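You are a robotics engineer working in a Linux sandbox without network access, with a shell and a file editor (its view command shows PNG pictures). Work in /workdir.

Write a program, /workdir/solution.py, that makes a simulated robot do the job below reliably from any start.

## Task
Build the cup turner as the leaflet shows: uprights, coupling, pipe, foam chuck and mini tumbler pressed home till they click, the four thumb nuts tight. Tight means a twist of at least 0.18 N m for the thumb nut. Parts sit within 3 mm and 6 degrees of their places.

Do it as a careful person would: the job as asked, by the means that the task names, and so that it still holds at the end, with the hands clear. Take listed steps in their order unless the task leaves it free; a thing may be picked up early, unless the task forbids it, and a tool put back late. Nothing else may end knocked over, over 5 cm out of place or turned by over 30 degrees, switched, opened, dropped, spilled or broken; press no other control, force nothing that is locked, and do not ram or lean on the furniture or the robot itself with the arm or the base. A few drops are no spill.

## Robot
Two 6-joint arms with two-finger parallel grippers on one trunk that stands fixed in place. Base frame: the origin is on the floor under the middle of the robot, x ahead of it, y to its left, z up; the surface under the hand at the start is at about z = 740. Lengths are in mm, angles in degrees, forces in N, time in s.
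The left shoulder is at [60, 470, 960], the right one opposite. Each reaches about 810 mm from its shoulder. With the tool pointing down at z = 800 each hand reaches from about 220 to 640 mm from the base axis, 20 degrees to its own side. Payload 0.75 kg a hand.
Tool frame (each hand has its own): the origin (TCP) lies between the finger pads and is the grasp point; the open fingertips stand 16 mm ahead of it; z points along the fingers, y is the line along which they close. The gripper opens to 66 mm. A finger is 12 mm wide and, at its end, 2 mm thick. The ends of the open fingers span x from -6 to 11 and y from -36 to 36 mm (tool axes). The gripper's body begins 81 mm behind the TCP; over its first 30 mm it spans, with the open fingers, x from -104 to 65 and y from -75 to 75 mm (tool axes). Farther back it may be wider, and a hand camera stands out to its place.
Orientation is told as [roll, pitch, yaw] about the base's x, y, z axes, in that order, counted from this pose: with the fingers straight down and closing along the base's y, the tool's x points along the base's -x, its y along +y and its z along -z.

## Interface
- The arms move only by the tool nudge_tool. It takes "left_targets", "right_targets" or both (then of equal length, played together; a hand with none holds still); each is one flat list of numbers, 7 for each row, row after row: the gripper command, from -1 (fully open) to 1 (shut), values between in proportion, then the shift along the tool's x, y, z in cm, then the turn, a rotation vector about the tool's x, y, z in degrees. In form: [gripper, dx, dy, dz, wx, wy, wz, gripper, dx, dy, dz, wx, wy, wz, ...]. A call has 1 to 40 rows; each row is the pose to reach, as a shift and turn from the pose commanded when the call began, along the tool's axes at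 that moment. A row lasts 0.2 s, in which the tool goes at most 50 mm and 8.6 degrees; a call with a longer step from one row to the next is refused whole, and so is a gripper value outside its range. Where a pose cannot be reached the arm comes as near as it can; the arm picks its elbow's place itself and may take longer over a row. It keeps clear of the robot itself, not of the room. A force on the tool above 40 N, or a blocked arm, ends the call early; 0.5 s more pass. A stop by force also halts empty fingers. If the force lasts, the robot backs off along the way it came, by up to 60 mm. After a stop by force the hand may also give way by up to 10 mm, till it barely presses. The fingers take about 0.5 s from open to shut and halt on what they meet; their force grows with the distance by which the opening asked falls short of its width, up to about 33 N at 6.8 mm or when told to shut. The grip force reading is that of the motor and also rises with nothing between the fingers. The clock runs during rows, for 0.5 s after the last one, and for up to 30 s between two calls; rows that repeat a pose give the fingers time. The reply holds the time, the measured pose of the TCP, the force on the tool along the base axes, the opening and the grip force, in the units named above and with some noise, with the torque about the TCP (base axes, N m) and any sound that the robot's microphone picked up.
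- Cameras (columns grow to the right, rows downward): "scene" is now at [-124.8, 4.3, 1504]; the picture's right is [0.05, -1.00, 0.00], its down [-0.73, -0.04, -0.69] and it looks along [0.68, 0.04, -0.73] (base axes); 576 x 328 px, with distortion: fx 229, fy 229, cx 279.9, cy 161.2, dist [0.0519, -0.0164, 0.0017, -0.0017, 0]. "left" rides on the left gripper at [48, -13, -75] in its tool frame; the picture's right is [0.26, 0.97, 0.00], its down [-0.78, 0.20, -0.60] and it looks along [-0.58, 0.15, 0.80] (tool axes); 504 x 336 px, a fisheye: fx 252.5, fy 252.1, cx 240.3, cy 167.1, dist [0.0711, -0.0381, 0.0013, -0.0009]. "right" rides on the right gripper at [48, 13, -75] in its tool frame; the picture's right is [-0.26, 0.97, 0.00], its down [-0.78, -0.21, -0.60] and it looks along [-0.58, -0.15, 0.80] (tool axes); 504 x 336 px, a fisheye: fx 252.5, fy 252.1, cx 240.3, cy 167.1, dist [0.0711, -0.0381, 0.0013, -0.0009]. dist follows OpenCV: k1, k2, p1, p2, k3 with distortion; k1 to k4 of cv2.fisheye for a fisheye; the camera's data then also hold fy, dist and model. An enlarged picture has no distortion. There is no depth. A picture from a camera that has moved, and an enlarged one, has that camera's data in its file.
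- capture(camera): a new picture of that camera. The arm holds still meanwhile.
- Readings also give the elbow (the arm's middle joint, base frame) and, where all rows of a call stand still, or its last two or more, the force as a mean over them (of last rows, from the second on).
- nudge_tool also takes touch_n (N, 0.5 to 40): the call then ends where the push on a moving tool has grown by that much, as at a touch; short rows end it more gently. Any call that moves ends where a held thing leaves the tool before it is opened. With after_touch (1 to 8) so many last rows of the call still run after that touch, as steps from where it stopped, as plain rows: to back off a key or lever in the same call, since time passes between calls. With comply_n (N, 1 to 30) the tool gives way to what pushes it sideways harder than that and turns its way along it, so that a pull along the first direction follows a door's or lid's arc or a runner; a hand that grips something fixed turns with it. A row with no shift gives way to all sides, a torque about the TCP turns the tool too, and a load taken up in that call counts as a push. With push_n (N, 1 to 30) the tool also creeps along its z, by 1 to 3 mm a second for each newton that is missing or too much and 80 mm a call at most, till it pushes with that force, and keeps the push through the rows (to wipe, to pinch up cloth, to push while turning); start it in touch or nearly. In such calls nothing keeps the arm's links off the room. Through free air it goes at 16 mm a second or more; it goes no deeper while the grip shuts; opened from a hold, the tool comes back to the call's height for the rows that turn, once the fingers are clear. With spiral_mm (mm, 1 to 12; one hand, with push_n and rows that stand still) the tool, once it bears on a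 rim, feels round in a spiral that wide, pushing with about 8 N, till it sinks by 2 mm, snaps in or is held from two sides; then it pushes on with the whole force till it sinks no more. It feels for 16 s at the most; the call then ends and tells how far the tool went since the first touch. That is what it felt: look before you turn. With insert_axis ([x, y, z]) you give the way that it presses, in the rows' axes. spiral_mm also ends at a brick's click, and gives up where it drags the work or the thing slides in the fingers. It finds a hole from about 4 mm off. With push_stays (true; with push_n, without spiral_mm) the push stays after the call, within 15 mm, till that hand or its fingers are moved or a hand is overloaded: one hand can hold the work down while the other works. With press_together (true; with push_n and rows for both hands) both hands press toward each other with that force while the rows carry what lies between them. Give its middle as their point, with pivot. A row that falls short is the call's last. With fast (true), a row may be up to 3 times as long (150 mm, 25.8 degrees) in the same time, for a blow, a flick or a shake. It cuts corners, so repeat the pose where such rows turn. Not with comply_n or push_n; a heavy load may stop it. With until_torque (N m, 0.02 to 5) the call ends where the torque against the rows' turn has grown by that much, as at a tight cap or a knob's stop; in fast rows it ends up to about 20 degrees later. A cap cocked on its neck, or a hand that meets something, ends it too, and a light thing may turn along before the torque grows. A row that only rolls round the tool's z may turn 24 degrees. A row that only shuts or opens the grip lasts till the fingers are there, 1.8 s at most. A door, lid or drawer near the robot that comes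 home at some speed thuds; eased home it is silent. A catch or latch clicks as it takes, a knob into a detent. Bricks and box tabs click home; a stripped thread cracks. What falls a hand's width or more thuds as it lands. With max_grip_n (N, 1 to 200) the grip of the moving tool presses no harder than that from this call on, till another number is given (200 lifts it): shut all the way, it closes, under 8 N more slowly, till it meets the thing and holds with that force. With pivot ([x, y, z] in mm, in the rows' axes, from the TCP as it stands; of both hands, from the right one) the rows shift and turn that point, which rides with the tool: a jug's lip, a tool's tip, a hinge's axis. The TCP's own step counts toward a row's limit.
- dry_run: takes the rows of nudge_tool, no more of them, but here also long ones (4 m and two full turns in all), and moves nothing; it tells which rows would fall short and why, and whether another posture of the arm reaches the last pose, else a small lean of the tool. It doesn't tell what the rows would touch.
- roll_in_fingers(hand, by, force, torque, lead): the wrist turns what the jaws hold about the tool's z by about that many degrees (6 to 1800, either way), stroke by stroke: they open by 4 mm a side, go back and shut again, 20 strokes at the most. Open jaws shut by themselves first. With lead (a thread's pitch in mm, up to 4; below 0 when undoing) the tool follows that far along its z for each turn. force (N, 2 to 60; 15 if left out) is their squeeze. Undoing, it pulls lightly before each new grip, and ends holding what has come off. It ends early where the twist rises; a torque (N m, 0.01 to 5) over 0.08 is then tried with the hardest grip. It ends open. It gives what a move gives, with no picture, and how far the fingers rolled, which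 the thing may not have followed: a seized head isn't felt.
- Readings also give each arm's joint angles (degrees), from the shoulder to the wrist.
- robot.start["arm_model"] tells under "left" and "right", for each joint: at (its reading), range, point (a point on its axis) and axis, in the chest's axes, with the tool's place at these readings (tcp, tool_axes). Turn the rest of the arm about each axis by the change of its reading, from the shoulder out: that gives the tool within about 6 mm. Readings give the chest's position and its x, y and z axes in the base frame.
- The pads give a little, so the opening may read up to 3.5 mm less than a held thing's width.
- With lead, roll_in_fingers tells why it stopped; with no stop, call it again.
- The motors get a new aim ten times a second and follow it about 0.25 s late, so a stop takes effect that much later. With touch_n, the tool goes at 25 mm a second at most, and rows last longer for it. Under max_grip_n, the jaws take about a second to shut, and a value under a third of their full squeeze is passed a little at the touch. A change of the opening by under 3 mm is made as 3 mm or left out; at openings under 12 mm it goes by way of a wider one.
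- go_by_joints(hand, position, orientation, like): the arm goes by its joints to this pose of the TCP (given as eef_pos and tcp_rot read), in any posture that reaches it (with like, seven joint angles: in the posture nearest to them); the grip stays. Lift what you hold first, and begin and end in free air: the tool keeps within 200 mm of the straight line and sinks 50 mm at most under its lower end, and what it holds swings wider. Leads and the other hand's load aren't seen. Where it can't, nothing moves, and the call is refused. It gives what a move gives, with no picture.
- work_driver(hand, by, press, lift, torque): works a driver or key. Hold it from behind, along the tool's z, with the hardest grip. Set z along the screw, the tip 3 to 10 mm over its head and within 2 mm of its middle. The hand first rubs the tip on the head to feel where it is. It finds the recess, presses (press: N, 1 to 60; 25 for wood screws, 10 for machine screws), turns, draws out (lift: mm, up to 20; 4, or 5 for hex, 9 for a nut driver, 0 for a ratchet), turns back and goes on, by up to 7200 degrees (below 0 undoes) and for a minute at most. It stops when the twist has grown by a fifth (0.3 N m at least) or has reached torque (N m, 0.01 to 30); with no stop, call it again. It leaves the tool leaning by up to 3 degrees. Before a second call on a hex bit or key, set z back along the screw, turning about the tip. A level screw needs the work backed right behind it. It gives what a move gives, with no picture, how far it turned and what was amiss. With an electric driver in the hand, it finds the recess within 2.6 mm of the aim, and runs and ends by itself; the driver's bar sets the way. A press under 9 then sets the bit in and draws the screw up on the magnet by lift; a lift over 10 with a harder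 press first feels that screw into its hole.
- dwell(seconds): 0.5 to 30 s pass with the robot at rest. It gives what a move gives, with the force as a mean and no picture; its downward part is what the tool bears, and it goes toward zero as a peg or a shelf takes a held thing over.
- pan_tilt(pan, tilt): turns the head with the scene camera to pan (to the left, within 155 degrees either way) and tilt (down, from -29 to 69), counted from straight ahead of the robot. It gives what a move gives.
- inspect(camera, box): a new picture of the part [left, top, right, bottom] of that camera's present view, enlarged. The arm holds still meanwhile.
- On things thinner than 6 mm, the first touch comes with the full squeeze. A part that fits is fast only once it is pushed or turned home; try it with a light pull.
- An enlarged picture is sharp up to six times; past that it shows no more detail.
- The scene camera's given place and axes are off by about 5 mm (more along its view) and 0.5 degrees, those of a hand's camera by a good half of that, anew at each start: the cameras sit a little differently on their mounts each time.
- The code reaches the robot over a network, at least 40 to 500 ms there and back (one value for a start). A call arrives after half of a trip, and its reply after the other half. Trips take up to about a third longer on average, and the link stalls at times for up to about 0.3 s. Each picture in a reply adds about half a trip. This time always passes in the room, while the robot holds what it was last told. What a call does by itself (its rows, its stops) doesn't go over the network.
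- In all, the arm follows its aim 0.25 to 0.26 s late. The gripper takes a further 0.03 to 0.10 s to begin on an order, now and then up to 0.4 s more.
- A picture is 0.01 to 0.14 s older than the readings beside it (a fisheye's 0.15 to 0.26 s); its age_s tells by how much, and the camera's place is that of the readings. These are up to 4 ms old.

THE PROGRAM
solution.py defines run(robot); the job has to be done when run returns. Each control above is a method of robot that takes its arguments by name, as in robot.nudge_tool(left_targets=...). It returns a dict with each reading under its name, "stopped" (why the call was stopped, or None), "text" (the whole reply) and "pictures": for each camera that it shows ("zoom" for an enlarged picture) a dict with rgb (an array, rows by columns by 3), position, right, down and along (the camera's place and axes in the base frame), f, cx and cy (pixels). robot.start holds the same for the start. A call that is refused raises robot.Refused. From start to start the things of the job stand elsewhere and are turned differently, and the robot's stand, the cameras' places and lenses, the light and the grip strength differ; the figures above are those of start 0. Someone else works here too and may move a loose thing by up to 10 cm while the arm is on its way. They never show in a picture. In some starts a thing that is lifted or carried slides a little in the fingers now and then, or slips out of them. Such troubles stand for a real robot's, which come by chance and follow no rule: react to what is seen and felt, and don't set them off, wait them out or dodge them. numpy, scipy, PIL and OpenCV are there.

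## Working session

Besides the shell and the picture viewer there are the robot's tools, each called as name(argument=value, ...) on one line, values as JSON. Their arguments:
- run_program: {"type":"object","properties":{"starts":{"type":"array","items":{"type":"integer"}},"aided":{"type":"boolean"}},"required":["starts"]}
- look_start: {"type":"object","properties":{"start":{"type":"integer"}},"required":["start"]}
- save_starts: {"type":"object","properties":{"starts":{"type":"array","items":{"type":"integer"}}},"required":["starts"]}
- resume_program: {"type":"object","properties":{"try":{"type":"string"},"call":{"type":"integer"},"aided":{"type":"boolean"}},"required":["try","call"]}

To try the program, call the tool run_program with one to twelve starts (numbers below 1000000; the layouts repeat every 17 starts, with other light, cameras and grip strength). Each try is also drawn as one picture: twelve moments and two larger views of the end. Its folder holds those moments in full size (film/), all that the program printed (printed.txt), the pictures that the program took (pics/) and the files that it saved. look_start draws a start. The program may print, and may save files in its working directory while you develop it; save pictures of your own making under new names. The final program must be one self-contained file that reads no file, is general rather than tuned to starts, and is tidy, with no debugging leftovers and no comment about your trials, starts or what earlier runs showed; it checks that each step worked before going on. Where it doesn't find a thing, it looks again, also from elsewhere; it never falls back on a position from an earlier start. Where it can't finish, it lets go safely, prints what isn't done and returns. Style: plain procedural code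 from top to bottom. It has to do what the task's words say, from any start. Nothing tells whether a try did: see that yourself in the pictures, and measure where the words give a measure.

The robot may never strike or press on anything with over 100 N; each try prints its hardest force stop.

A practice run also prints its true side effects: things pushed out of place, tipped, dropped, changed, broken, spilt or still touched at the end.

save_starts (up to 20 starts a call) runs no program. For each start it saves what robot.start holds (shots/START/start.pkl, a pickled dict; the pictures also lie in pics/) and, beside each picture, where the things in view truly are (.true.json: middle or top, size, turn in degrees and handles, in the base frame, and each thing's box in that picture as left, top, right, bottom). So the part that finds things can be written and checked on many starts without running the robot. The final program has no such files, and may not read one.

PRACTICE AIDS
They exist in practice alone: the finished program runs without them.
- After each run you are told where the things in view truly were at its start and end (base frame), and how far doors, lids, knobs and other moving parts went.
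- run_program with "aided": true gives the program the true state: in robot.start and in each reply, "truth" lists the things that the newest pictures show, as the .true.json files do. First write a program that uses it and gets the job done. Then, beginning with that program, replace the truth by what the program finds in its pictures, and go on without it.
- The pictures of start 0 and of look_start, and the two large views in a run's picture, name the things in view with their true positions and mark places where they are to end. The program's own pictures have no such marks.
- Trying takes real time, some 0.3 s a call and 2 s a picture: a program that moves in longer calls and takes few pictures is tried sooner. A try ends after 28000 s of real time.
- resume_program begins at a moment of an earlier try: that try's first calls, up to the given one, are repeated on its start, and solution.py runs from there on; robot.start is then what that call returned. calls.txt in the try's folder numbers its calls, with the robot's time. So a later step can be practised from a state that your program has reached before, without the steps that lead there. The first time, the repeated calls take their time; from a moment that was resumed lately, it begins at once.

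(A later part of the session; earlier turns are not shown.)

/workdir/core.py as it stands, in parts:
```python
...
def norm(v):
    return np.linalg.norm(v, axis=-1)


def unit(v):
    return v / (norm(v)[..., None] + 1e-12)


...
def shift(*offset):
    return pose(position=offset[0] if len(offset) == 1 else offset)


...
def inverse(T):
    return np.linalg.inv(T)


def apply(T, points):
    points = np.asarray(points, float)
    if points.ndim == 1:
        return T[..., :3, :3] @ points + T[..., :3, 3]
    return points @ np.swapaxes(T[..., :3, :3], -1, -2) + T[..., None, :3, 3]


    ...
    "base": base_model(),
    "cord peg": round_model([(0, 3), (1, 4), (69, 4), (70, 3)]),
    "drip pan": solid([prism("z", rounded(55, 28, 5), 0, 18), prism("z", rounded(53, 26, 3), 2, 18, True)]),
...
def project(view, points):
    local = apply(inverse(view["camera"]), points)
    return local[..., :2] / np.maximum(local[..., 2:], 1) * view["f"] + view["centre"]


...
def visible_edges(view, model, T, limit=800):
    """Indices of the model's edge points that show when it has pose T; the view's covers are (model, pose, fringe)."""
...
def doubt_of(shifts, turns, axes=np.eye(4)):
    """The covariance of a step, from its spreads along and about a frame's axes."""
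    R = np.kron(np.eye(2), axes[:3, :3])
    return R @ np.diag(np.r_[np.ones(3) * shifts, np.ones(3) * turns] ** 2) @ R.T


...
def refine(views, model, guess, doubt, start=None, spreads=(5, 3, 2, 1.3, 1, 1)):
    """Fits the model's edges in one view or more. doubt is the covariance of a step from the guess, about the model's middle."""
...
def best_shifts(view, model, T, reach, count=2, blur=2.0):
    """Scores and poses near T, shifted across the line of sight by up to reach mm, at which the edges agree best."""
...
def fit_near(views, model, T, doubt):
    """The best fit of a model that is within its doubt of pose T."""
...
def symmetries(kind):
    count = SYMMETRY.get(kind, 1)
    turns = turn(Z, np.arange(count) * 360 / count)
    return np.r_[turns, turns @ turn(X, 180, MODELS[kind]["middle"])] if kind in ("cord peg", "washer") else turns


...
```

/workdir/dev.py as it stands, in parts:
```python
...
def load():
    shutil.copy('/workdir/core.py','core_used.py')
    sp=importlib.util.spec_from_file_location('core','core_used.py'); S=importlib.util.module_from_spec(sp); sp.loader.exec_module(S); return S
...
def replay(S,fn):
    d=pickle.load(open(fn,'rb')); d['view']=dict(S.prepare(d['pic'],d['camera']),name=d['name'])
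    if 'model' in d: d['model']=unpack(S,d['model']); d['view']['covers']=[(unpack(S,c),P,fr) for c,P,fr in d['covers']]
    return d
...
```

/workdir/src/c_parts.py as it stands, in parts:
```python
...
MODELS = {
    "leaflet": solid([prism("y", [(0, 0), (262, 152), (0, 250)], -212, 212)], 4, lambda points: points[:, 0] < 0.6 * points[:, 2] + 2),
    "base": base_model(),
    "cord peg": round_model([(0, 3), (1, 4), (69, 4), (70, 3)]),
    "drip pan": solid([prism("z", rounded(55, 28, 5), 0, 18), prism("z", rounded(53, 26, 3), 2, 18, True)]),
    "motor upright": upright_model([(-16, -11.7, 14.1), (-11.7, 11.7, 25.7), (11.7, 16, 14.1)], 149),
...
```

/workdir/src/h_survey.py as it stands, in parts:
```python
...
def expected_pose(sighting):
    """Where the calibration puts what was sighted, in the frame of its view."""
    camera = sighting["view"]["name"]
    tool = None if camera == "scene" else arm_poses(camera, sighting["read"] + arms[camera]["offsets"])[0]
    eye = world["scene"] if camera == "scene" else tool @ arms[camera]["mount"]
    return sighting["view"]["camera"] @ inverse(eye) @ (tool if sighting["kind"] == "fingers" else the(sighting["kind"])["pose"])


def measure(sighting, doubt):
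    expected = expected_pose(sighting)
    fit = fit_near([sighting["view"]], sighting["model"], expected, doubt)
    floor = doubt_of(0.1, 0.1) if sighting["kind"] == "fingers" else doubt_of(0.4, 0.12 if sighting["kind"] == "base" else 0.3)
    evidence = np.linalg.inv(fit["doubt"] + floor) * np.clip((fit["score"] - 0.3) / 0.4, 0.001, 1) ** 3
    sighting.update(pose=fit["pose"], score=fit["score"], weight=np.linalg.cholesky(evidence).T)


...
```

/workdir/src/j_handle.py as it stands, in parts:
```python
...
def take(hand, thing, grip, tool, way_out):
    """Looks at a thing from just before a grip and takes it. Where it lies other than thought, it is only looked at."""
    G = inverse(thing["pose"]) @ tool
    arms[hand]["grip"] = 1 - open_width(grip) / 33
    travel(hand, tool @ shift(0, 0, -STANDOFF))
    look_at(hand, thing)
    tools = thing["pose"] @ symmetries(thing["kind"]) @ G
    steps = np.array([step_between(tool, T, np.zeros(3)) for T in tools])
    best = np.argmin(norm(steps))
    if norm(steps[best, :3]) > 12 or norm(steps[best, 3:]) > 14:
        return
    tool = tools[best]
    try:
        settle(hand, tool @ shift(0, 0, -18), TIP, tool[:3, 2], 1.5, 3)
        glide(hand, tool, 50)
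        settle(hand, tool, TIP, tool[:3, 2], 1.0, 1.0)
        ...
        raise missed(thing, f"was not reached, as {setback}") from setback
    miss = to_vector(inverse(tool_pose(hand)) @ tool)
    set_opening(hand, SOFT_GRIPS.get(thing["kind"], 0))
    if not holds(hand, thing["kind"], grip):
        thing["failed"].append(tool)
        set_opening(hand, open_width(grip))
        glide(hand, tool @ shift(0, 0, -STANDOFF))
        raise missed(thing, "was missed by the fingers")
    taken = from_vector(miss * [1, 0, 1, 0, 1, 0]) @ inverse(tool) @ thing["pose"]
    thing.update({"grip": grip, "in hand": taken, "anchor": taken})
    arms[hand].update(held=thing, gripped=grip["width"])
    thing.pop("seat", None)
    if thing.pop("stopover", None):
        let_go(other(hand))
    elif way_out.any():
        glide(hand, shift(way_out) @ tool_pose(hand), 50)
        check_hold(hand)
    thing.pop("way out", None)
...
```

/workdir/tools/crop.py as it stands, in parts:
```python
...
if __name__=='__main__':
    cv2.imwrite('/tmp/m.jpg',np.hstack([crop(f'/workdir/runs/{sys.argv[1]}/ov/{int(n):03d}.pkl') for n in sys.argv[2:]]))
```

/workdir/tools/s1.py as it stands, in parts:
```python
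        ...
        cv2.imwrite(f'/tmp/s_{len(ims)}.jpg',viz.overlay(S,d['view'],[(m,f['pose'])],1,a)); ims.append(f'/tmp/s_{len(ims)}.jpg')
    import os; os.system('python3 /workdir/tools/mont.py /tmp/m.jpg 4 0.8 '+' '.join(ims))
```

```bash
cd /workdir; cat > /tmp/v1.py <<'E'
import sys; sys.path.insert(0,'/tmp'); from crop import *
np.set_printoptions(suppress=True,precision=2,linewidth=150)
ims=[]
for n in sys.argv[2:]:
    d=dev.replay(S,f'/workdir/runs/{sys.argv[1]}/ov/{int(n):03d}.pkl'); v=d['view']; m=S.MODELS['cord peg']; T=d['fit']['pose']
    tool=v['covers'][0][1]; H=S.inverse(tool)@T
    print(n,'ends in tool',S.apply(H,np.array([[0,0,0],[0,0,70.]])),'cam',(S.inverse(tool)@v['camera'])[:3,3],len(v['covers']),v['size'],v['f'])
    im=np.ascontiguousarray(d['pic']['rgb'][...,::-1]); 
    v0=dict(v,covers=()); k=S.visible_edges(v0,m,T); k2=S.visible_edges(v,m,T)
    for kk,c in((k,(0,0,255)),(k2,(0,255,255))):
        for p in S.project(v,S.apply(T,m['points'][kk])): cv2.circle(im,tuple(np.round(p*8).astype(int)),5,c,-1,cv2.LINE_AA,3)
    f=v['covers'][0][0]; k=S.visible_edges(v0,f,tool)
    for p in S.project(v,S.apply(tool,f['points'][k])): cv2.circle(im,tuple(np.round(p*8).astype(int)),4,(0,255,0),-1,cv2.LINE_AA,3)
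    ims.append(cv2.resize(im,(640,640)))
cv2.imwrite('/tmp/m.jpg',np.hstack(ims))
E
python /tmp/v1.py 052_start234 71 76
```

```text
71 ends in tool [[ 3.42 -1.79 66.56]
 [ 4.36 -1.81 -3.44]] cam [ 49.11  11.76 -74.36] 14 [504 504] 989.6
76 ends in tool [[  5.76  -1.72 -15.4 ]
 [  6.72  -1.76  54.59]] cam [ 45.8  -15.6  -72.25] 3 [504 504] 584.5
```

View /tmp/m.jpg

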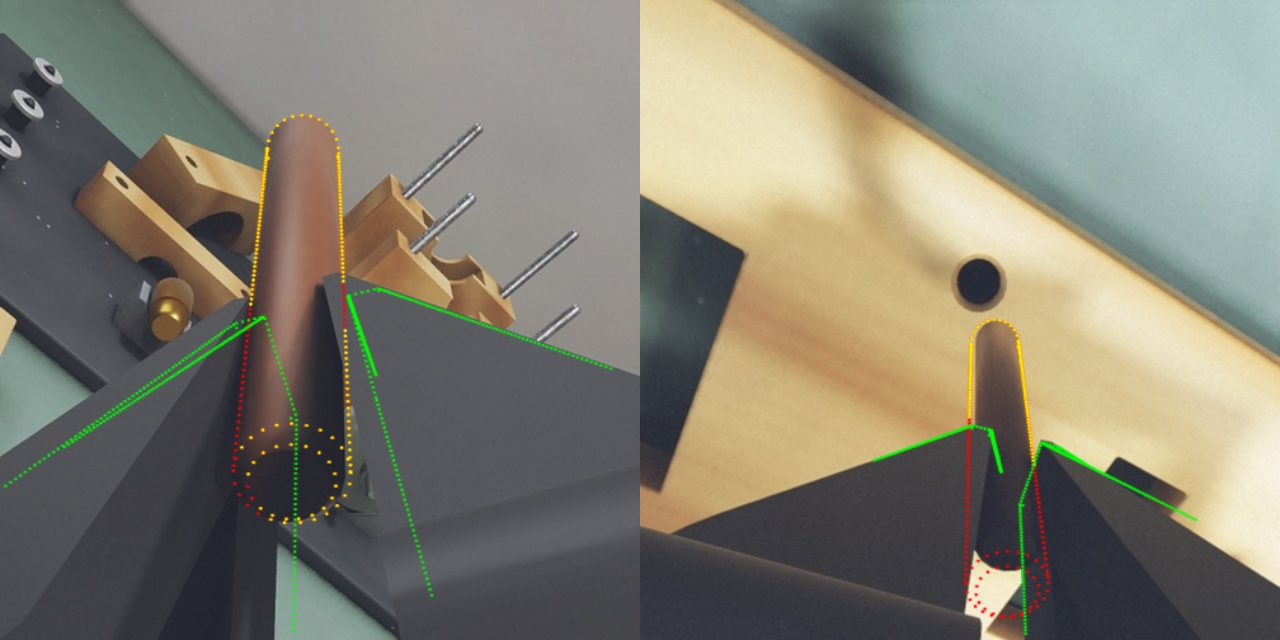

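```bash
cd /workdir; sed -n 1,94p src/e_arms.py; sed -n 1,59p src/h_survey.py; grep -nE "fingers|base |tray|base\+" runs/052_start234/log.txt | head -48 | cut -c1-150
```

```text
# ---------------------------------------------------------------- the arms

SHOULDERS = {"left": np.array([60.0, 470, 960]), "right": np.array([60.0, -470, 960])}
UPPER_ARM, FOREARM, HAND = np.array([60.0, 0, 300]), 300.0, 199.8
JOINT_LOW, JOINT_HIGH = np.array([-130, -80, 24, -140, 16, -164]), np.array([130, 63, 165, 140, 119, 164])
STIFFNESS = np.array([2.5, 6, 8, 1.4, 2, 0.27])                  # N m for a degree
JOINT_SCATTER = np.array([0.08, 0.15, 0.12, 0.1, 0.12, 0.12])
FLANGE, DOWN = spin(Y, 90), np.diag([-1.0, 1, -1])


def arm_poses(hand, q):
    """The tool's pose, the elbow and the wrist for one set of joint angles or many."""
    R = spin(Z, q[..., 0]) @ spin(Y, q[..., 1])
    elbow = SHOULDERS[hand] + R @ UPPER_ARM
    R = R @ spin(Y, q[..., 2] - 90)
    wrist = elbow + FOREARM * R[..., 0]
    R = R @ spin(X, q[..., 3]) @ spin(Y, q[..., 4]) @ spin(X, q[..., 5]) @ FLANGE
    return pose(R, wrist + HAND * R[..., 2]), elbow, wrist


def joints_for(hand, T):
    """Joint angles for one tool pose or many; beyond reach the arm is stretched toward it."""
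    x, y, z = (T[..., :3, 3] - HAND * T[..., :3, 2] - SHOULDERS[hand]).T
    out, upper = np.hypot(x, y), norm(UPPER_ARM)
    span = np.hypot(out, z)
    rise = np.arctan2(z, out) + np.arccos(np.clip((upper ** 2 + span ** 2 - FOREARM ** 2) / (2 * upper * span), -1, 1))
    waist = np.degrees(np.arctan2(y, x))
    shoulder = np.degrees(np.arctan2(UPPER_ARM[2], UPPER_ARM[0]) - rise)
    dip = np.degrees(np.arctan2(upper * np.sin(rise) - z, out - upper * np.cos(rise)))
    M = spin(Y, -dip) @ spin(Z, -waist) @ T[..., :3, :3] @ FLANGE.T
    wrist = np.degrees([np.arctan2(M[..., 1, 0], -M[..., 2, 0]), np.arccos(np.clip(M[..., 0, 0], -1, 1)),
                        np.arctan2(M[..., 0, 1], M[..., 0, 2])])
    return np.stack([waist, shoulder, dip - shoulder + 90, *wrist], -1)


def joint_room(q):
    """Degrees left to the nearest joint limit."""
    return np.minimum(q - JOINT_LOW, JOINT_HIGH - q).min(-1)


def friction_band(hand, q):
    """A joint comes to rest in a band beside its aim: the band's middle and half its width."""
    T, elbow, wrist = arm_poses(hand, q)
    lever = 0.83 * elbow + 1.02 * wrist + 0.4 * T[..., :3, 3] - 2.25 * SHOULDERS[hand]
    load = 9.81e-3 * (lever * spin(Z, q[..., 0])[..., 0]).sum(-1)[..., None] * np.eye(6)[1]
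    return [0, 0.23, 0.34, 0, 0, 0] + 0.142 * load, arms[hand]["friction"] + 0.099 * load


def read_pose(reply, hand):
    return pose(Rotation.from_euler("xyz", reply[hand + "_tcp_rot"], degrees=True).as_matrix() @ DOWN, reply[hand + "_eef_pos"])


def joints(hand):
    """The true joint angles: the readings and their calibrated offsets."""
    return arms[hand]["read"] + arms[hand]["offsets"]


def tool_pose(hand):
    return arm_poses(hand, joints(hand))[0]


def listen(reply):
    """Counts the clicks of parts that go home and the pops of parts that come out again."""
    for line in reply["text"].splitlines():
        if line.startswith("heard"):
            world["clicks"] += line.count("snap") + line.count("click")
            world["pops"] += line.count("pop")
    return reply


def take_readings(reply):
    listen(reply)
    for hand, arm in arms.items():
        arm.update(read=joints_for(hand, read_pose(reply, hand)), opening=reply[hand + "_gripper_width"],
                   squeeze=reply[hand + "_grip_force"], twist=read_pose(reply, hand)[:3, 2] @ reply[hand + "_wrist_torque"],
                   force=np.array(reply.get(hand + "_mean force", reply[hand + "_force"])))
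        if arm["held"]:
            put(arm["held"], tool_pose(hand) @ arm["held"]["in hand"])
    return reply


def resting_aim(hand, q):
    """The aim at which the joints stay at q and press on nothing."""
    return q - arms[hand]["offsets"] - friction_band(hand, q)[0]


def forget_aim(hand):
    """After the robot has moved by itself, its aim is taken to lie in the middle of the friction band."""
    arms[hand].update(aim=resting_aim(hand, joints(hand)), trust=0.0)


def send(aims):


# ---------------------------------------------------------------- survey and calibration

def new_thing(kind, place=None):
    world["things"].append(dict(kind=kind, pose=place, doubt=doubt_of(8, 3), sure=True, lost=False, misses=[], failed=[], cornered=0))
    return world["things"][-1]


def the(kind):
    return next(thing for thing in world["things"] if thing["kind"] == kind)


def wake(robot):
    """Takes over the robot's data and draws both hands back."""
    pictures = robot.start["pictures"]
    world.update(robot=robot, lenses=pictures, table=740.0, front=200.0, wall=700.0, things=[], surveyed=[], unfound=[], clicks=0, pops=0)
    world["table shade"] = {}
    for hand in HANDS:
        arms[hand] = dict(offsets=np.zeros(6), friction=np.array([0.14, 0.24, 0.42, 0.15, 0.2, 0.2]), grip=-1.0, held=None, gripped=56,
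                          mount=inverse(read_pose(robot.start, hand)) @ camera_pose(pictures[hand]))
    take_readings(robot.start)
    for hand in HANDS:
        forget_aim(hand)
    for hand in HANDS:
        park(hand)
    take_readings(robot.pan_tilt(pan=0, tilt=50))
    world["scene"] = camera_pose(robot.capture(camera="scene")["pictures"]["scene"])


def plain_to_see(fit):
    """What a large thing's fit must be worth; after a search in vain, less will do."""
    return merit(fit) > 0.5 - 0.06 * len(world["unfound"])


def survey_table():
    """Finds the table's colour and edges, the leaflet, the base and the trays."""
    views = table_views()
    shade = shades(views[1]["rgb"]).reshape(-1, 3)
    world["table shade"] = dict(scene=np.median(shade[shade[:, 0] < np.percentile(shade[:, 0], 35)], 0))
    grid = np.stack(np.meshgrid(np.arange(150, 600, 2.0), np.arange(-200, 200, 4.0), [world["table"]], indexing="ij"), -1)[:, :, 0]
    pixels = project(views[1], grid)
    bare = (sample(likeness(views[1], "table"), pixels) * in_picture(views[1], pixels)).mean(1)
    world["front"] = grid[np.argmax(cv2.blur(bare, (1, 9)) > 0.5 * bare.max()), 0, 0]
    find(new_thing("base"), views, (), plain_to_see)
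    trays = [new_thing(kind) for kind in TRAYS]
    for tray, view in zip(trays, views[::2]):
        find(tray, [view], (), plain_to_see)
        if heading(tray["pose"]) > 0:
            tray["pose"] = tray["pose"] @ turn(Z, 180)
    world["wall"] = middle_of(trays[0])[1] + 340
    leaflet = new_thing("leaflet", shift(world["front"] + 420, np.mean([middle_of(tray)[1] for tray in trays]), world["table"]))
    find(leaflet, [snap("scene", around(middle_of(leaflet), 450))], (), plain_to_see)


LANDMARKS = ("base", *TRAYS)
SPREADS = np.r_[([0.8] * 3 + [2.5] * 3 + [2.5] * 3 + [0.3] * 3) * 2, [6] * 3, [0.5] * 3, [20, 20, 5] * 3, 1]


1:[8 8s]   #1 search base scene sc 0.81 su 12 ov 0.58 [580.  177.3 745.7] up [0.01, 0.0, 1.0] 1.6s
2:[9 8s]   #2 search left tray scene sc 0.53 su 3 ov 0.37 [586.3 450.5 814.3] up [0.0, -0.0, 1.0] 1.4s
3:[10 8s]   #3 search left tray scene sc 0.52 su 3 ov 0.37 [586.  450.3 814.6] up [0.0, -0.0, 1.0] 1.5s
4:[11 8s]   #4 search right tray scene sc 0.60 su 1 ov 0.38 [ 583.1 -213.6  778.9] up [-0.0, -0.0, 1.0] 1.8s
6:[14 8s]   #6 base+ scene sc 0.89 su 0 [ 1.2  0.2 -1.2  0.1  0.2  0.1] 0.4s
7:[15 8s]   #7 left tray+ scene sc 0.56 su 0 [ 2.6  1.7 -2.8  0.2  0.   0. ] 0.5s
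8:[16 8s]   #8 right tray+ scene sc 0.63 su 0 [ 1.5 -0.9 -2.8  0.4  0.5  0.3] 0.5s
9:[18 29s]   #9 fingers+ left sc 0.74 su 1 [ 2.4 -3.2  2.1  0.1 -0.1  0. ] 0.3s
10:[18 29s]   #10 base+ left sc 0.82 su 1 [ 6.6  3.1 -0.8 -1.   1.7 -0.8] 0.4s
11:[20 33s]   #11 fingers+ left sc 0.75 su 0 [ 0.1 -0.  -0.   0.2 -0.1 -0. ] 0.3s
12:[20 33s]   #12 base+ left sc 0.82 su 0 [-0.4  0.4 -0.8  0.1 -0.1  0.1] 0.5s
13:[22 42s]   #13 fingers+ left sc 0.69 su 0 [ 0.   0.1  0.  -0.2  0.   0. ] 0.3s
14:[22 42s]   #14 base+ left sc 0.77 su 0 [-0.4 -1.3  2.1 -0.2  0.2 -0.3] 0.5s
15:[24 46s]   #15 fingers+ left sc 0.72 su 0 [-0.  -0.  -0.1 -0.1 -0.1 -0.1] 0.2s
16:[24 46s]   #16 base+ left sc 0.82 su 0 [-0.   0.4 -0.2 -0.2  0.2 -0. ] 0.3s
17:[26 50s]   #17 fingers+ left sc 0.69 su 0 [ 0.  -0.  -0.2  0.  -0.1 -0.1] 0.3s
18:[26 50s]   #18 left tray+ left sc 0.58 su 1 [-2.1 -1.3  3.1 -0.7  0.6  0.3] 0.6s
19:[29 63s]   #19 fingers+ right sc 0.59 su 0 [-1.2 -0.  -0.4  0.   0.   0.1] 0.2s
20:[29 63s]   #20 base+ right sc 0.83 su 1 [ 0.9  4.7 -8.9  0.6  1.5 -0.6] 0.3s
21:[31 70s]   #21 fingers+ right sc 0.65 su 0 [-0.2 -0.1  0.1 -0.2 -0.1 -0. ] 0.2s
22:[31 70s]   #22 base+ right sc 0.84 su 0 [ 7.8 -6.9  1.  -0.3 -0.2 -0.5] 0.3s
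23:[33 78s]   #23 fingers+ right sc 0.58 su 0 [ 0.2  0.  -0.1 -0.1 -0.1 -0.1] 0.2s
24:[33 78s]   #24 base+ right sc 0.83 su 0 [-0.7  2.4 -1.  -0.1 -0.6 -0.4] 0.3s
25:[35 83s]   #25 fingers+ right sc 0.67 su 1 [-0.  -0.2  0.1 -0.2  0.1  0.1] 0.2s
26:[35 83s]   #26 base+ right sc 0.78 su 0 [ 0.7 -0.1  2.   0.1 -0.2  0.2] 0.2s
27:[37 90s]   #27 fingers+ right sc 0.52 su 0 [-0.1  0.1  0.   0.1 -0.1 -0. ] 0.2s
28:[37 90s]   #28 right tray+ right sc 0.64 su 0 [-4.9 -2.2 -0.2 -0.   0.3 -0.2] 0.4s
29:[38 94s]   #29 base+ scene sc 0.89 su 0 [-0.2 -0.2 -0.7  0.2  0.1 -0.1] 0.3s
30:[38 94s]   #30 left tray+ scene sc 0.56 su 0 [ 0.7  0.2  0.6  0.2 -0.5 -0.2] 0.3s
31:[38 94s]   #31 right tray+ scene sc 0.63 su 0 [-0.5  0.6  1.2  0.2 -0.3  0.2] 0.4s
32:[38 94s]   #32 base+ left sc 0.82 su 0 [-0.  -0.3  0.2 -0.1  0.   0. ] 0.3s
33:[38 94s]   #33 base+ left sc 0.82 su 0 [-0.   0.  -0.3  0.2 -0.2  0. ] 0.3s
34:[38 94s]   #34 base+ left sc 0.77 su 0 [ 0.1  0.1  0.4  0.   0.  -0.1] 0.3s
35:[38 94s]   #35 base+ left sc 0.82 su 0 [ 0.1  0.2 -0.2 -0.1  0.1 -0. ] 0.3s
36:[38 94s]   #36 left tray+ left sc 0.58 su 1 [-1.3 -0.4  2.7 -0.5  0.3  0.1] 0.4s
37:[38 94s]   #37 base+ right sc 0.83 su 0 [-0.2  0.7 -1.4 -0.2 -0.5 -0.3] 0.5s
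38:[38 94s]   #38 base+ right sc 0.84 su 1 [ 0.9 -1.1 -0.5  0.5  0.1  0.6] 0.3s
39:[38 94s]   #39 base+ right sc 0.83 su 0 [-0.3  1.2 -1.  -0.1 -0.5 -0.2] 0.3s
40:[38 94s]   #40 base+ right sc 0.78 su 0 [ 0.5 -0.   0.9  0.1 -0.   0.2] 0.2s
41:[38 94s]   #41 right tray+ right sc 0.65 su 0 [-0.3 -0.5  0.7  0.2  0.  -0.1] 0.3s
70:     base [592. 192. 753.] up [0. 0. 1.] 
71:     left tray [596. 466. 753.] up [0. 0. 1.] 
72:     right tray [ 600. -201.  753.] up [0. 0. 1.] 
96:[52 94s] station [446.  160.  739.6] base [591.9 191.8 739.6] 149
97:[54 128s]   #68 base+ left sc 0.74 su 0 [ 0.5 -0.  -0.3  0.  -0.2 -0.1] 0.3s
101:[63 146s]   #69 base+ left sc 0.75 su 0 [ 0.2 -0.2 -0.2  0.1  0.   0.1] 0.3s
102:[63 146s] station [445.1 159.8 739.6] base [445.1 159.8 739.6] -90
118:[88 216s]   #74 base+ left sc 0.90 su 2 [-0.6 -0.7 -1.8 -0.3  0.1  0.1] 0.2s
```

```bash
cd /workdir; cat > /tmp/v2.py <<'E'
import sys; sys.path.insert(0,'/tmp'); from crop import *
ims=[]
for n in sys.argv[2:]:
    d=dev.replay(S,f'/workdir/runs/{sys.argv[1]}/ov/{int(n):03d}.pkl'); v=d['view']; m=d.get('model') or S.MODELS[d['kind']]; T=d['fit']['pose']
    im=np.ascontiguousarray(d['pic']['rgb'][...,::-1]); im=(255*(im/255.)**0.6).astype(np.uint8); k=S.visible_edges(v,m,T)
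    for p in S.project(v,S.apply(T,m['points'][k])): cv2.circle(im,tuple(np.round(p*8).astype(int)),4,(0,255,0),-1,cv2.LINE_AA,3)
    ims.append(cv2.resize(im,(700,700)))
cv2.imwrite('/tmp/m.jpg',np.hstack(ims))
E
python /tmp/v2.py 052_start234 19 9; for r in runs/05[12]_start*; do echo $r $(grep "fingers+" $r/log.txt | awk '{for(i=1;i<=NF;i++) if($i=="sc") printf "%s ",$(i+1)}'); done; sed -n 112,132p src/c_parts.py
```

```text
runs/051_start217 0.74 0.66 0.75 0.72 0.74 0.64 0.70 0.60 0.72 0.70
runs/051_start218 0.75 0.60 0.77 0.69 0.76 0.79 0.79 0.74 0.77 0.67
runs/051_start222 0.72 0.69 0.71 0.72 0.61 0.68 0.71 0.63 0.71 0.50
runs/051_start223 0.74 0.76 0.63 0.74 0.74 0.76 0.75 0.63 0.71 0.65
runs/051_start224 0.66 0.69 0.75 0.68 0.73 0.66 0.74 0.75 0.78 0.71
runs/051_start226 0.70 0.71 0.63 0.65 0.67 0.67 0.70 0.78 0.74 0.74
runs/051_start227 0.54 0.74 0.72 0.67 0.58 0.76 0.82 0.72 0.80 0.71
runs/051_start230 0.75 0.71 0.72 0.67 0.58 0.75 0.71 0.73 0.74 0.64
runs/052_start234 0.74 0.75 0.69 0.72 0.69 0.59 0.65 0.58 0.67 0.52
runs/052_start235 0.67 0.52 0.71 0.68 0.66 0.76 0.83 0.73 0.73 0.66
runs/052_start237 0.74 0.78 0.77 0.74 0.73 0.78 0.81 0.78 0.78 0.75
runs/052_start238 0.62 0.69 0.71 0.68 0.72 0.72 0.76 0.77 0.79 0.67
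runs/052_start242 0.77 0.72 0.76 0.73 0.74 0.76 0.77 0.73 0.72 0.67
runs/052_start245 0.76 0.67 0.70 0.67 0.76 0.50 0.69 0.69 0.69 0.54
runs/052_start246 0.70 0.63 0.70 0.61 0.60 0.75 0.78 0.75 0.79 0.66
runs/052_start249 0.74 0.73 0.75 0.79 0.72 0.73 0.75 0.76 0.68 0.76
FACING = {"leaflet": 0, "left tray": -90, "right tray": -90}

FINGER_X, FINGER_TIP = 3.0, 16.0
TIP = np.array([FINGER_X, 0, FINGER_TIP])


def finger_section(side, back):
    """The corners of a shut finger's cross-section, some way back from its tip."""
    inner, outer = (4.73 + 0.36 * back, 0.1 + 0.099 * back), (4.73 + 0.208 * back, 2.5 + 0.421 * back)
    corners = [(FINGER_X + s * half, side * y, FINGER_TIP - back) for s, (half, y) in ((-1, inner), (1, inner), (1, outer), (-1, outer))]
    return corners[::-side]


FINGERS = [solid([wedge(finger_section(s, 0), finger_section(s, 60)), box((-25, 31), sorted((6 * s, 32 * s)), (-75, -42))],
                 0.5, lambda points: points[:, 2] > -25) for s in SIDES]
PALM = solid([box((-22, 22), (-75, 75), (-97, -72)), box((-112, 15), (-28, 28), (-135, -85)), box((38, 58), (-23, 23), (-90, -70)),
              box((-38, 38), (-38, 38), (-230, -97))], 8)


def fingers(opening):
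    return group([(model, shift(0, s * opening / 2, 0)) for model, s in zip(FINGERS, SIDES)])
```

View /tmp/m.jpg

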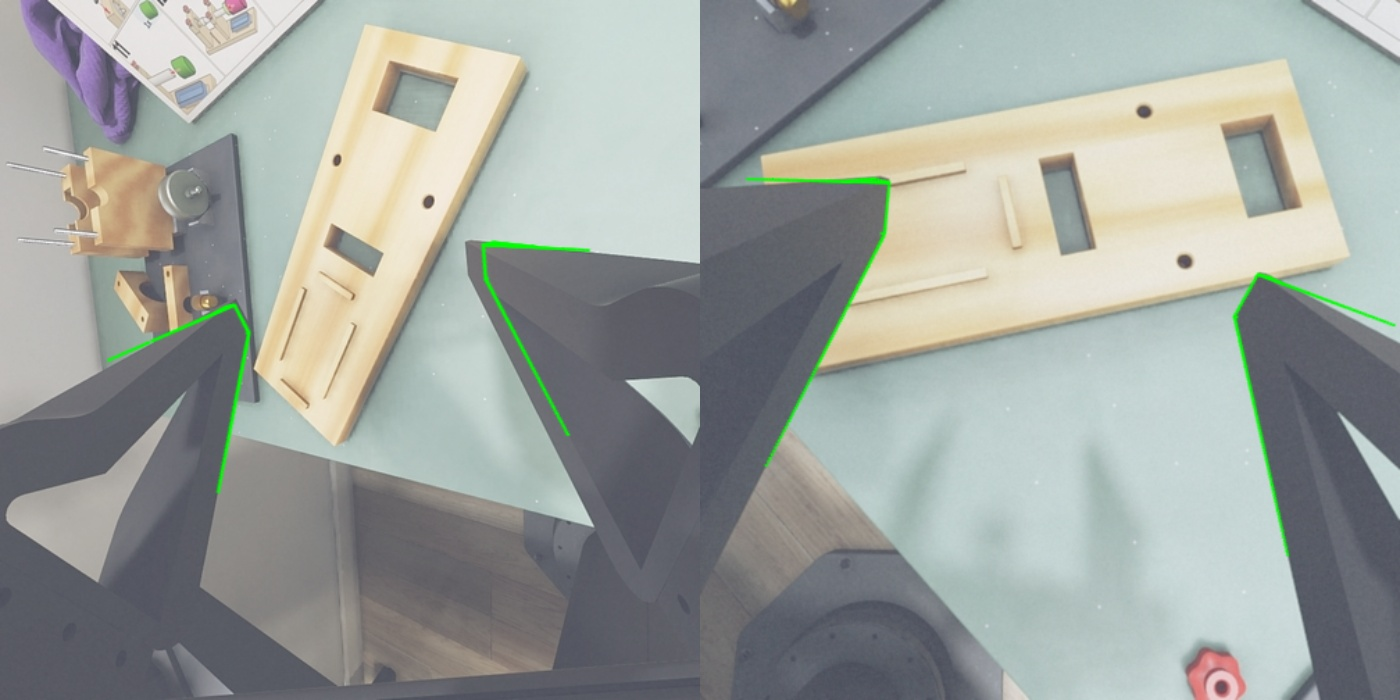

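```bash
cd /workdir; cat > /tmp/v3.py <<'E'
import sys,re,time; sys.path.insert(0,'/tmp'); from crop import *
np.set_printoptions(suppress=True,precision=1,linewidth=150)
for r in sys.argv[1:]:
  ns=[int(x) for x in re.findall(r'#(\d+) fingers',open(f'/workdir/runs/{r}/log.txt').read())]
  for n in ns:
    d=dev.replay(S,f'/workdir/runs/{r}/ov/{n:03d}.pkl'); v=d['view']; m=d['model']; T=d['fit']['pose']
    mid=S.apply(T,m['middle']); sight=S.unit(mid-v['camera'][:3,3]); out=[]
    t=time.time()
    for s in range(-12,13,3):
        G=S.shift(s*sight)@T
        for _,st in S.best_shifts(v,m,G,10,2,2.5):
            f=S.refine([v],m,T,S.doubt_of(6,0.4),st,(6,5,4,3,2,1.3,1,1)); out.append((f['score'],s,(S.inverse(T)@f['pose'])[:3,3]))
    b=max(out,key=lambda o:o[0]); print(r,n,'was %.2f now %.2f'%(d['fit']['score'],b[0]),b[1],b[2],'%.1fs'%(time.time()-t), 'rad',round(m['radius']), 'dist',round(np.linalg.norm(mid-v['camera'][:3,3])))
E
python /tmp/v3.py 052_start234 052_start245 051_start227
```

```text
052_start234 9 was 0.74 now 0.74 3 [ 0. -0. -0.] 0.5s rad 84 dist 62
052_start234 11 was 0.75 now 0.75 -3 [ 0.  0. -0.] 0.4s rad 84 dist 62
052_start234 13 was 0.69 now 0.69 9 [ 0. -0.  0.] 0.4s rad 84 dist 62
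052_start234 15 was 0.72 now 0.73 -6 [0. 0. 0.] 0.4s rad 84 dist 63
052_start234 17 was 0.69 now 0.69 -9 [ 0.  0. -0.] 0.5s rad 84 dist 63
052_start234 19 was 0.59 now 0.72 9 [-2.3 -2.8  8.6] 0.5s rad 84 dist 65
052_start234 21 was 0.65 now 0.74 0 [-2.2 -2.6  8.6] 0.5s rad 84 dist 65
052_start234 23 was 0.58 now 0.70 9 [-2.2 -2.7  8.4] 0.5s rad 84 dist 65
052_start234 25 was 0.67 now 0.77 3 [-2.2 -2.7  8.6] 0.5s rad 84 dist 65
052_start234 27 was 0.52 now 0.74 3 [-2.1 -2.6  8.5] 0.5s rad 84 dist 65
052_start245 9 was 0.76 now 0.77 6 [ 0. -0. -0.] 0.5s rad 84 dist 62
052_start245 11 was 0.67 now 0.68 -12 [ 0. -0.  0.] 0.4s rad 84 dist 66
052_start245 13 was 0.70 now 0.71 12 [ 0.  0. -0.] 0.4s rad 84 dist 62
052_start245 15 was 0.67 now 0.68 6 [ 0.  0. -0.] 0.4s rad 84 dist 62
052_start245 17 was 0.76 now 0.76 -12 [ 0.  0. -0.] 0.5s rad 84 dist 62
052_start245 19 was 0.50 now 0.52 3 [0.2 0.1 1.5] 0.4s rad 84 dist 64
052_start245 21 was 0.69 now 0.71 0 [ 0.1 -0.   0.2] 0.4s rad 84 dist 65
052_start245 23 was 0.69 now 0.69 3 [ 0. -0. -0.] 0.4s rad 84 dist 65
052_start245 25 was 0.69 now 0.70 0 [-0.  0.  0.] 0.4s rad 84 dist 65
052_start245 27 was 0.54 now 0.54 6 [ 0.  -0.   0.2] 0.4s rad 84 dist 68
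051_start227 8 was 0.54 now 0.55 12 [ 0.  -0.1  0.3] 0.5s rad 84 dist 66
051_start227 10 was 0.74 now 0.74 -3 [ 0.  0. -0.] 0.4s rad 84 dist 66
051_start227 12 was 0.72 now 0.72 -3 [ 0.  0. -0.] 0.4s rad 84 dist 66
051_start227 14 was 0.67 now 0.68 -3 [0.1 0.1 0.3] 0.4s rad 84 dist 66
051_start227 16 was 0.58 now 0.58 0 [ 0.  0. -0.] 0.4s rad 84 dist 66
051_start227 18 was 0.76 now 0.76 12 [-0. -0.  0.] 0.5s rad 84 dist 73
051_start227 20 was 0.82 now 0.82 12 [0. 0. 0.] 0.5s rad 84 dist 73
051_start227 22 was 0.72 now 0.72 -6 [-0.  0.  0.] 0.5s rad 84 dist 73
051_start227 24 was 0.80 now 0.80 0 [0. 0. 0.] 0.5s rad 84 dist 73
051_start227 26 was 0.71 now 0.71 -12 [ 0. -0.  0.] 0.5s rad 84 dist 73
```

```bash
cd /workdir; python - <<'E'
import sys; sys.path.insert(0,'/tmp'); from ed import *
sub('src/h_survey.py','''def measure(sighting, doubt):
    expected = expected_pose(sighting)
    fit = fit_near([sighting["view"]], sighting["model"], expected, doubt)
''','''def measure(sighting, doubt):
    """Fits what was sighted. The fingers are so near that they are tried at several distances."""
    view, depths = sighting["view"], (0, -5, 5, -10, 10) if sighting["kind"] == "fingers" else (0,)
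    guesses = shift(np.outer(depths, view["camera"][:3, 2])) @ expected_pose(sighting)
    fit = max((fit_near([view], sighting["model"], guess, doubt) for guess in guesses), key=merit)
''')
sub('src/j_handle.py','''    tools = thing["pose"] @ symmetries(thing["kind"]) @ G
    steps''','''    seen = thing["pose"]
    tools = seen @ symmetries(thing["kind"]) @ G
    steps''')
sub('src/j_handle.py','''@ inverse(tool) @ thing["pose"]
    thing.update({"grip"''','''@ inverse(tool) @ seen
    thing.update({"grip"''')
E
./build.sh; cat > /tmp/v4.py <<'E'
import sys,re,time,glob; sys.path.insert(0,'/tmp'); from crop import *
np.set_printoptions(suppress=True,precision=1,linewidth=150)
for r in sorted(glob.glob('/workdir/runs/05[0-2]_start*')):
  try: ns=[int(x) for x in re.findall(r'#(\d+) fingers',open(f'{r}/log.txt').read())]
  except Exception: continue
  for n in ns[::5]:
    d=dev.replay(S,f'{r}/ov/{n:03d}.pkl'); v=d['view']; m=d['model']; T=d['fit']['pose']; G=d['guess'] if 'guess' in d else d['T']
    fs=[S.fit_near([v],m,S.shift(s*v['camera'][:3,2])@G,S.doubt_of(4,0.4)) for s in (0,-5,5,-10,10)]
    b=max(fs,key=S.merit); print(r[-12:],n,'was %.2f'%d['fit']['score'],np.array([f['score'] for f in fs])*100,(S.inverse(T)@b['pose'])[:3,3],'total',(S.inverse(G)@b['pose'])[:3,3])
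E
python - <<'E'
import pickle; d=pickle.load(open('/workdir/runs/052_start234/ov/019.pkl','rb')); print(d.keys())
E
python /tmp/v4.py
```

```text
dict_keys(['pic', 'camera', 'name', 'tools', 'model', 'T', 'doubt', 'fit', 'covers'])
050_start200 8 was 0.79 [78.7 78.7 78.5 78.7 47.7] [ 0.  0. -0.] total [-1.3 -1.  -6. ]
050_start200 18 was 0.70 [70.2 69.7 70.4 63.9 70.5] [ 0. -0.  0.] total [0.4 0.7 3.8]
050_start201 8 was 0.74 [74.5 74.7 74.6 40.8 74.7] [-0. -0.  0.] total [-4.5  1.6  6.5]
050_start201 18 was 0.72 [71.8 70.6 71.9 70.4 46.8] [0. 0. 0.] total [ 2.8 -0.2 -3. ]
050_start205 9 was 0.73 [73.4 73.6 73.4 65.4 73.4] [ 0.  0. -0.] total [-0.4  0.3  0.5]
050_start205 19 was 0.73 [73.3 72.8 73.3 72.  46.2] [ 0.  0. -0.] total [ 2.5 -0.6 -1.9]
050_start206 9 was 0.68 [67.6 67.2 68.2 63.4 68.7] [0.  0.  0.1] total [ 0.8 -1.5  5.1]
050_start206 19 was 0.75 [75.2 75.3 75.1 74.6 74.9] [0. 0. 0.] total [ 0.8 -0.8 -1.4]
050_start207 8 was 0.67 [67.2 67.3 67.3 67.4 67.3] [ 0.  0. -0.] total [ 1.4 -1.5 -2.1]
050_start207 18 was 0.80 [80.3 80.2 80.2 59.6 80.1] [-0.  0.  0.] total [-3.2 -2.2  5.1]
050_start209 8 was 0.74 [74.4 73.1 75.3 72.8 75.5] [0.  0.  0.1] total [-2.4  0.2  5. ]
050_start209 18 was 0.70 [69.9 69.1 70.1 67.3 70.4] [ 0. -0.  0.] total [ 0.7 -0.1  4.3]
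050_start210 8 was 0.64 [64.3 64.4 64.3 64.4 64.3] [0. 0. 0.] total [-0.5 -1.4  1.7]
050_start210 18 was 0.67 [67.2 67.4 66.5 66.3 47.1] [ 0.  -0.   0.1] total [ 2.5 -1.1 -1. ]
050_start213 9 was 0.72 [72.  72.  72.1 71.8 52.6] [0.  0.  0.1] total [ 1.7 -0.1 -2.5]
050_start213 19 was 0.67 [67.5 67.2 50.7 67.  49.3] [-0.  0. -0.] total [ 4.   0.3 -2.8]
051_start217 8 was 0.74 [74.1 74.  74.2 57.6 74.2] [ 0. -0. -0.] total [-0.8  0.8  1.9]
051_start217 18 was 0.64 [64.1 64.1 64.1 63.8 64.1] [-0.  0. -0.] total [-0.8  0.2  2.8]
051_start218 8 was 0.75 [75.5 75.5 75.6 48.9 75.6] [-0. -0.  0.] total [-5.9  0.1  4.4]
051_start218 18 was 0.79 [79.3 79.3 79.3 79.3 79.3] [-0.  0.  0.] total [-2.2 -1.8  3.7]
051_start222 10 was 0.72 [71.7 71.7 71.7 71.6 42.6] [ 0.  0. -0.] total [ 1.7 -0.6 -3.2]
051_start222 20 was 0.68 [67.5 64.6 67.7 63.6 67.7] [ 0.  -0.   0.1] total [2.3 0.9 4.8]
051_start223 8 was 0.74 [73.9 75.2 74.3 72.8 74.7] [0.1 0.1 0.2] total [-0.6 -0.4  0.7]
051_start223 18 was 0.76 [76.2 76.2 76.3 76.  48.4] [-0. -0. -0.] total [ 2.9 -0.  -2. ]
051_start224 8 was 0.66 [66.5 67.2 65.2 67.  66.9] [-0.  0.  0.] total [2.7 2.9 2. ]
051_start224 18 was 0.66 [66.  64.7 67.4 67.  67.5] [ 0.  -0.   0.1] total [1.5 0.7 0.2]
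051_start226 8 was 0.70 [70.4 69.5 70.7 68.4 71. ] [0. 0. 0.] total [ 1.  -4.3 -0.4]
051_start226 18 was 0.67 [67.3 67.3 67.3 67.3 67.2] [0. 0. 0.] total [-3.7  0.1  0.3]
051_start227 8 was 0.54 [54.3 53.5 54.2 42.3 55. ] [-0. -0. -0.] total [2.  0.2 3. ]
051_start227 18 was 0.76 [76.3 67.5 76.2 69.9 76.2] [-0.  0.  0.] total [-5.8 -0.8  5.7]
051_start230 8 was 0.75 [74.6 74.6 74.5 50.7 74.5] [-0. -0.  0.] total [0.4 4.3 3. ]
051_start230 18 was 0.75 [74.5 74.7 74.7 74.1 54.9] [ 0. -0.  0.] total [ 1.9  2.6 -4.2]
052_start234 9 was 0.74 [73.9 73.9 74.2 73.8 45.8] [ 0.  0. -0.] total [ 2.1  3.5 -1.9]
052_start234 19 was 0.59 [58.6 58.5 72.5 58.5 72.6] [-2.3 -2.8  8.6] total [-3.5 -2.7  8.3]
052_start235 8 was 0.67 [66.5 66.5 66.5 66.4 66.4] [0. 0. 0.] total [ 0.3 -2.1  0.4]
052_start235 18 was 0.76 [75.9 75.9 75.8 75.9 75.3] [ 0. -0.  0.] total [-0.2  1.9  2.6]
052_start237 8 was 0.74 [74.4 74.  74.3 73.7 74.3] [-0. -0.  0.] total [0.1 0.8 3.6]
052_start237 18 was 0.78 [77.7 77.7 77.6 77.9 77.3] [-0.  0.  0.] total [-1.2 -0.1  1.5]
052_start238 8 was 0.62 [61.5 61.5 36.1 61.8 34.6] [0. 0. 0.] total [ 3.2 -3.9 -7.7]
052_start238 18 was 0.72 [72.3 72.7 72.2 72.9 72.1] [0. 0. 0.] total [-1.1 -0.2 -0.9]
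052_start242 8 was 0.77 [77.  76.9 76.9 76.9 76.9] [ 0. -0.  0.] total [-2.  -0.5  0.4]
052_start242 18 was 0.76 [76.2 76.3 76.2 76.3 76.2] [-0.  0.  0.] total [-0.5  1.8  4.5]
052_start245 9 was 0.76 [76.  76.  75.8 76.  47. ] [ 0.  0. -0.] total [-0.6 -2.  -3.2]
052_start245 19 was 0.50 [50.5 50.6 51.6 48.6 52.9] [0.  0.1 0.8] total [4.5 1.1 3.2]
052_start246 8 was 0.70 [69.8 69.7 70.  69.3 57.8] [ 0. -0.  0.] total [ 1.1  1.8 -1. ]
052_start246 18 was 0.75 [75.1 75.1 74.9 50.5 74.7] [-0.  0.  0.] total [-3.7  0.1  4.2]
052_start249 8 was 0.74 [73.6 73.7 73.5 73.6 73.3] [0. 0. 0.] total [-0.9  0.8 -2.5]
052_start249 18 was 0.73 [73.3 73.3 73.3 73.2 73.3] [-0. -0.  0.] total [ 0.4 -2.1 -0.3]
```

```bash
cd /workdir; awk '/SEAT 2/,0' runs/052_start235/log.txt | head -24 | cut -c1-170; cat /tmp/u1.py; grep -n "def replay" -A16 dev.py; grep -n "def standing_things" -A6 src/*.py | cut -d- -f2-; sed -n 80,110p src/c_parts.py
```

```text
[132 247s] === SEAT 2 drip pan
[132 247s] station [359.1 -41.6 738.7] base [359.1 -41.6 738.7] -90
[132 247s] PLAN drip pan right w 56 firm here tcp [ 456.9 -373.7  772.8] z [0.0, 0.0, -1.0] x [0.05, 1.0, 0.0] 0.1s
[134 251s]   #104 drip pan right sc 0.13 su 9 [-8.7 -3.6  1.1 -0.2  0.1  0.5] 0.4s
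[134 251s]   #105 search drip pan right sc 0.28 su 1 ov 0.18 [ 436.2 -380.8  755.2] up [0.07, 0.02, 1.0] 1.2s
[134 251s] PRINT Setback: the drip pan is not where it was.
[138 259s]   #106 left tray scene sc 0.80 su 1 [-1.5 -1.1 -0.2 -0.1  0.  -0.2] 0.2s
[139 259s]   #107 right tray scene sc 0.81 su 1 [-1.8  0.3 -0.2  0.1 -0.   0. ] 0.2s
[143 259s]   #108 search drip pan scene sc 0.67 su 0 ov 0.70 [ 437.5 -394.4  755.3] up [0.01, -0.01, 1.0] 1.8s
[143 259s] station [359.1 -41.6 738.7] base [359.1 -41.6 738.7] -90
[143 259s] PLAN drip pan right w 56  here tcp [ 435.4 -439.4  769.1] z [0.01, 0.01, -1.0] x [0.05, 1.0, 0.01] 1.4s
[145 268s]   #109 drip pan right sc 0.73 su 11 [ -4.5  -4.7 -11.7  -0.2  -0.2   0.1] 0.4s
[145 268s]   #110 search drip pan right sc 0.73 su -1 ov 0.47 [ 433.  -399.1  743.6] up [0.0, -0.01, 1.0] 1.7s
[145 268s] PRINT Setback: no grip on the drip pan leads to its place.
[148 282s] station [360.  -74.  738.7] base [359.1 -41.6 738.7] -90
[150 287s]   #111 base+ right sc 0.73 su 2 [ 0.5  1.6  1.1  0.3  0.1 -0. ] 0.4s
[151 289s]   settle 1 [ 0.1  0.5 -1.9 -0.1  0.1  0.2]
[152 291s]   settle 0 [-0.2 -0.3 -0.5  0.   0.  -0.1]
[153 292s]   shut tcp [311.6 -29.1 766.6] F [-0.3 -1.  -0.3] M [0.29, 0.08, 0.0] w 34.3 g 32.0
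[159 300s]   #112 base+ right sc 0.72 su 1 [ 0.4  0.1  0.6  0.4  0.1 -0. ] 0.3s
[159 300s] station [358.8 -74.9 738.7] base [358.8 -74.9 738.7] -90
[159 300s] PRINT Setback: no grip on the drip pan leads to its place.
[162 313s] station [376.  -62.  738.7] base [358.8 -74.9 738.7] -90
[164 318s]   #113 base+ right sc 0.73 su 1 [ 0.1 -0.5  1.   0.3  0.1  0. ] 0.4s
import sys,os; sys.path.insert(0,'/workdir'); os.chdir('/tmp/t1')
import dev,numpy as np
S=dev.load()
class R: pass
dev.restore(S,R,'/workdir/runs/051_start217/state_1.pkl'); dev.relink(S)
peg=[t for t in S.world['things'] if t['kind']=='cord peg' and 'seat' not in t][0]
for n in (106,116,126,136):
    d=dev.replay(S,f'/workdir/runs/051_start217/ov/{n}.pkl'); tool=d['tools']['left'][0]
    S.tool_pose=lambda h:d['tools'][h][0]; S.arms['left']['opening']=d['tools']['left'][1]
    if n==106: peg.update({'anchor':S.inverse(tool)@d['T'],'in hand':S.inverse(tool)@d['T']}); first=peg['anchor']
    peg['pose']=tool@peg['in hand']; S.arms['left']['held']=peg
    r=S.fit_held('left',[d['view']]); print(n,r,S.step_between(first,peg['in hand'],np.zeros(3)),S.step_between(first,peg['in hand'],70*S.Z))
71:def replay(S,fn):
72-    d=pickle.load(open(fn,'rb')); d['view']=dict(S.prepare(d['pic'],d['camera']),name=d['name'])
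73-    if 'model' in d: d['model']=unpack(S,d['model']); d['view']['covers']=[(unpack(S,c),P,fr) for c,P,fr in d['covers']]
74-    return d
75-def save(S,tag):
76-    w={k:v for k,v in S.world.items() if k!='robot'}; pickle.dump((w,S.arms,st['calls']),open(f'state_{tag}.pkl','wb')); log('SAVED',tag,'real %.0f cpu %.0f'%(time.time()-T0,time.process_time()),{k:round(v) for k,v in st.items() if k[:5]=='real_' or k[:2]=='n_'})
77-def restore(S,robot,fn):
78-    w,a,st['calls']=pickle.load(open(fn,'rb')); S.world.update({'unfound':[],**w},robot=robot); S.arms.update(a)
79-def use(S,g): g.update({k:v for k,v in vars(S).items() if not k.startswith('__')})
80-def note(S,h,tag,*a):
81-    A=S.arms[h]; r=st['last']; log(tag,'tcp',S.tool_pose(h)[:3,3],'F',A['force'],'M',np.round(r[h+'_wrist_torque'],2).tolist(),'w',A['opening'],'g',A['squeeze'],*a)
82-def trace(S):
83-    pl,se,tr=S.plan,S.settle,S.travel
84-    def plan(th,seat):
85-        t=time.process_time(); r=pl(th,seat); h,g,p,T=r
86-        log('PLAN',th['kind'],h,'w',g['width'],'firm' if g['firm'] else '','seat' if p is seat else 'air' if 'divide' in p else 'stop' if 'cost' in p else 'here','tcp',T[:3,3],'z',T[:3,2].round(2).tolist(),'x',T[:3,0].round(2).tolist(),'%.1fs'%(time.process_time()-t)); return r
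87-    def settle(h,T,p,*a):
src/f_paths.py:50:def standing_things(*but):
51-    """The things whose places are known and that no hand holds."""
52-    left_out = [*but, *(arm["held"] for arm in arms.values())]
53-    return [thing for thing in world["things"] if thing["pose"] is not None and not any(thing is other for other in left_out)]
54-
55-
56-def middle_of(thing):
# The ways a part can lie: which of its directions is up.
UPRIGHT, INVERTED, ON_FACE, ON_EDGE = (0, 0, 1), (0, 0, -1), (1, 0, 0), (0, 1, 0)
RESTS = {
    **dict.fromkeys(("leaflet", "base", "left tray", "right tray", "washer"), [UPRIGHT]),
    **dict.fromkeys(("motor upright", "pipe upright"), [UPRIGHT, ON_FACE, ON_EDGE]),
    **dict.fromkeys(("motor clamp", "pipe clamp"), [UPRIGHT, ON_FACE, ON_EDGE, INVERTED]),
    **dict.fromkeys(("coupling", "foam chuck", "tumbler"), [ON_FACE, UPRIGHT, INVERTED]),
    "drip pan": [UPRIGHT, INVERTED, ON_EDGE, ON_FACE], "cord peg": [ON_FACE, UPRIGHT], "pipe": [(1, 0, 0.015)],
    "motor": [ON_FACE, UPRIGHT, (0.69, 0, -0.72)], "thumb nut": [UPRIGHT, INVERTED, ON_EDGE, (0, 0.81, 0.59)],
}

# Thumb nuts that have come off their pins also lean on them, or on the tray's rim, at any angle.
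LEANS = {"thumb nut": [tuple(spin(axis, tilt) @ Z) for tilt in (14, 28, 44, 64, 90, 155) for axis in (X, Y)]}

LYING = turn(Y, 90)

# Where the parts are kept, in their tray's frame.
TRAYS = {
    "left tray": [("motor upright", shift(-80, 89, 9 + TENON)), ("pipe upright", shift(-8, 89, 9 + TENON)),
                  ("motor", shift(48, 89, 37) @ LYING), ("coupling", shift(53, -31, 30) @ LYING),
                  ("motor clamp", shift(-80, -31, 9)), ("pipe clamp", shift(-8, -31, 9))]
                 + [("washer", shift(x, -123, 19)) for x in (-81, -27, 27, 81)],
    "right tray": [("drip pan", shift(-50, -50, 9)), ("foam chuck", shift(-95, 38, 35) @ LYING),
                   ("tumbler", shift(5, 38, 40) @ LYING), ("pipe", shift(-96, 116, 32) @ LYING)]
                  + [("cord peg", shift(x, -50, 11)) for x in (56, 92)]
                  + [("thumb nut", shift(x, -120, 14) @ turn(Z, 90)) for x in (-81, -27, 27, 81)],
}

STOCKED = {tray: dict(group([(MODELS[kind], T) for kind, T in [(tray, np.eye(4)), *stock] if kind != "thumb nut"]), coloured=MODELS[tray])
           for tray, stock in TRAYS.items()}
```

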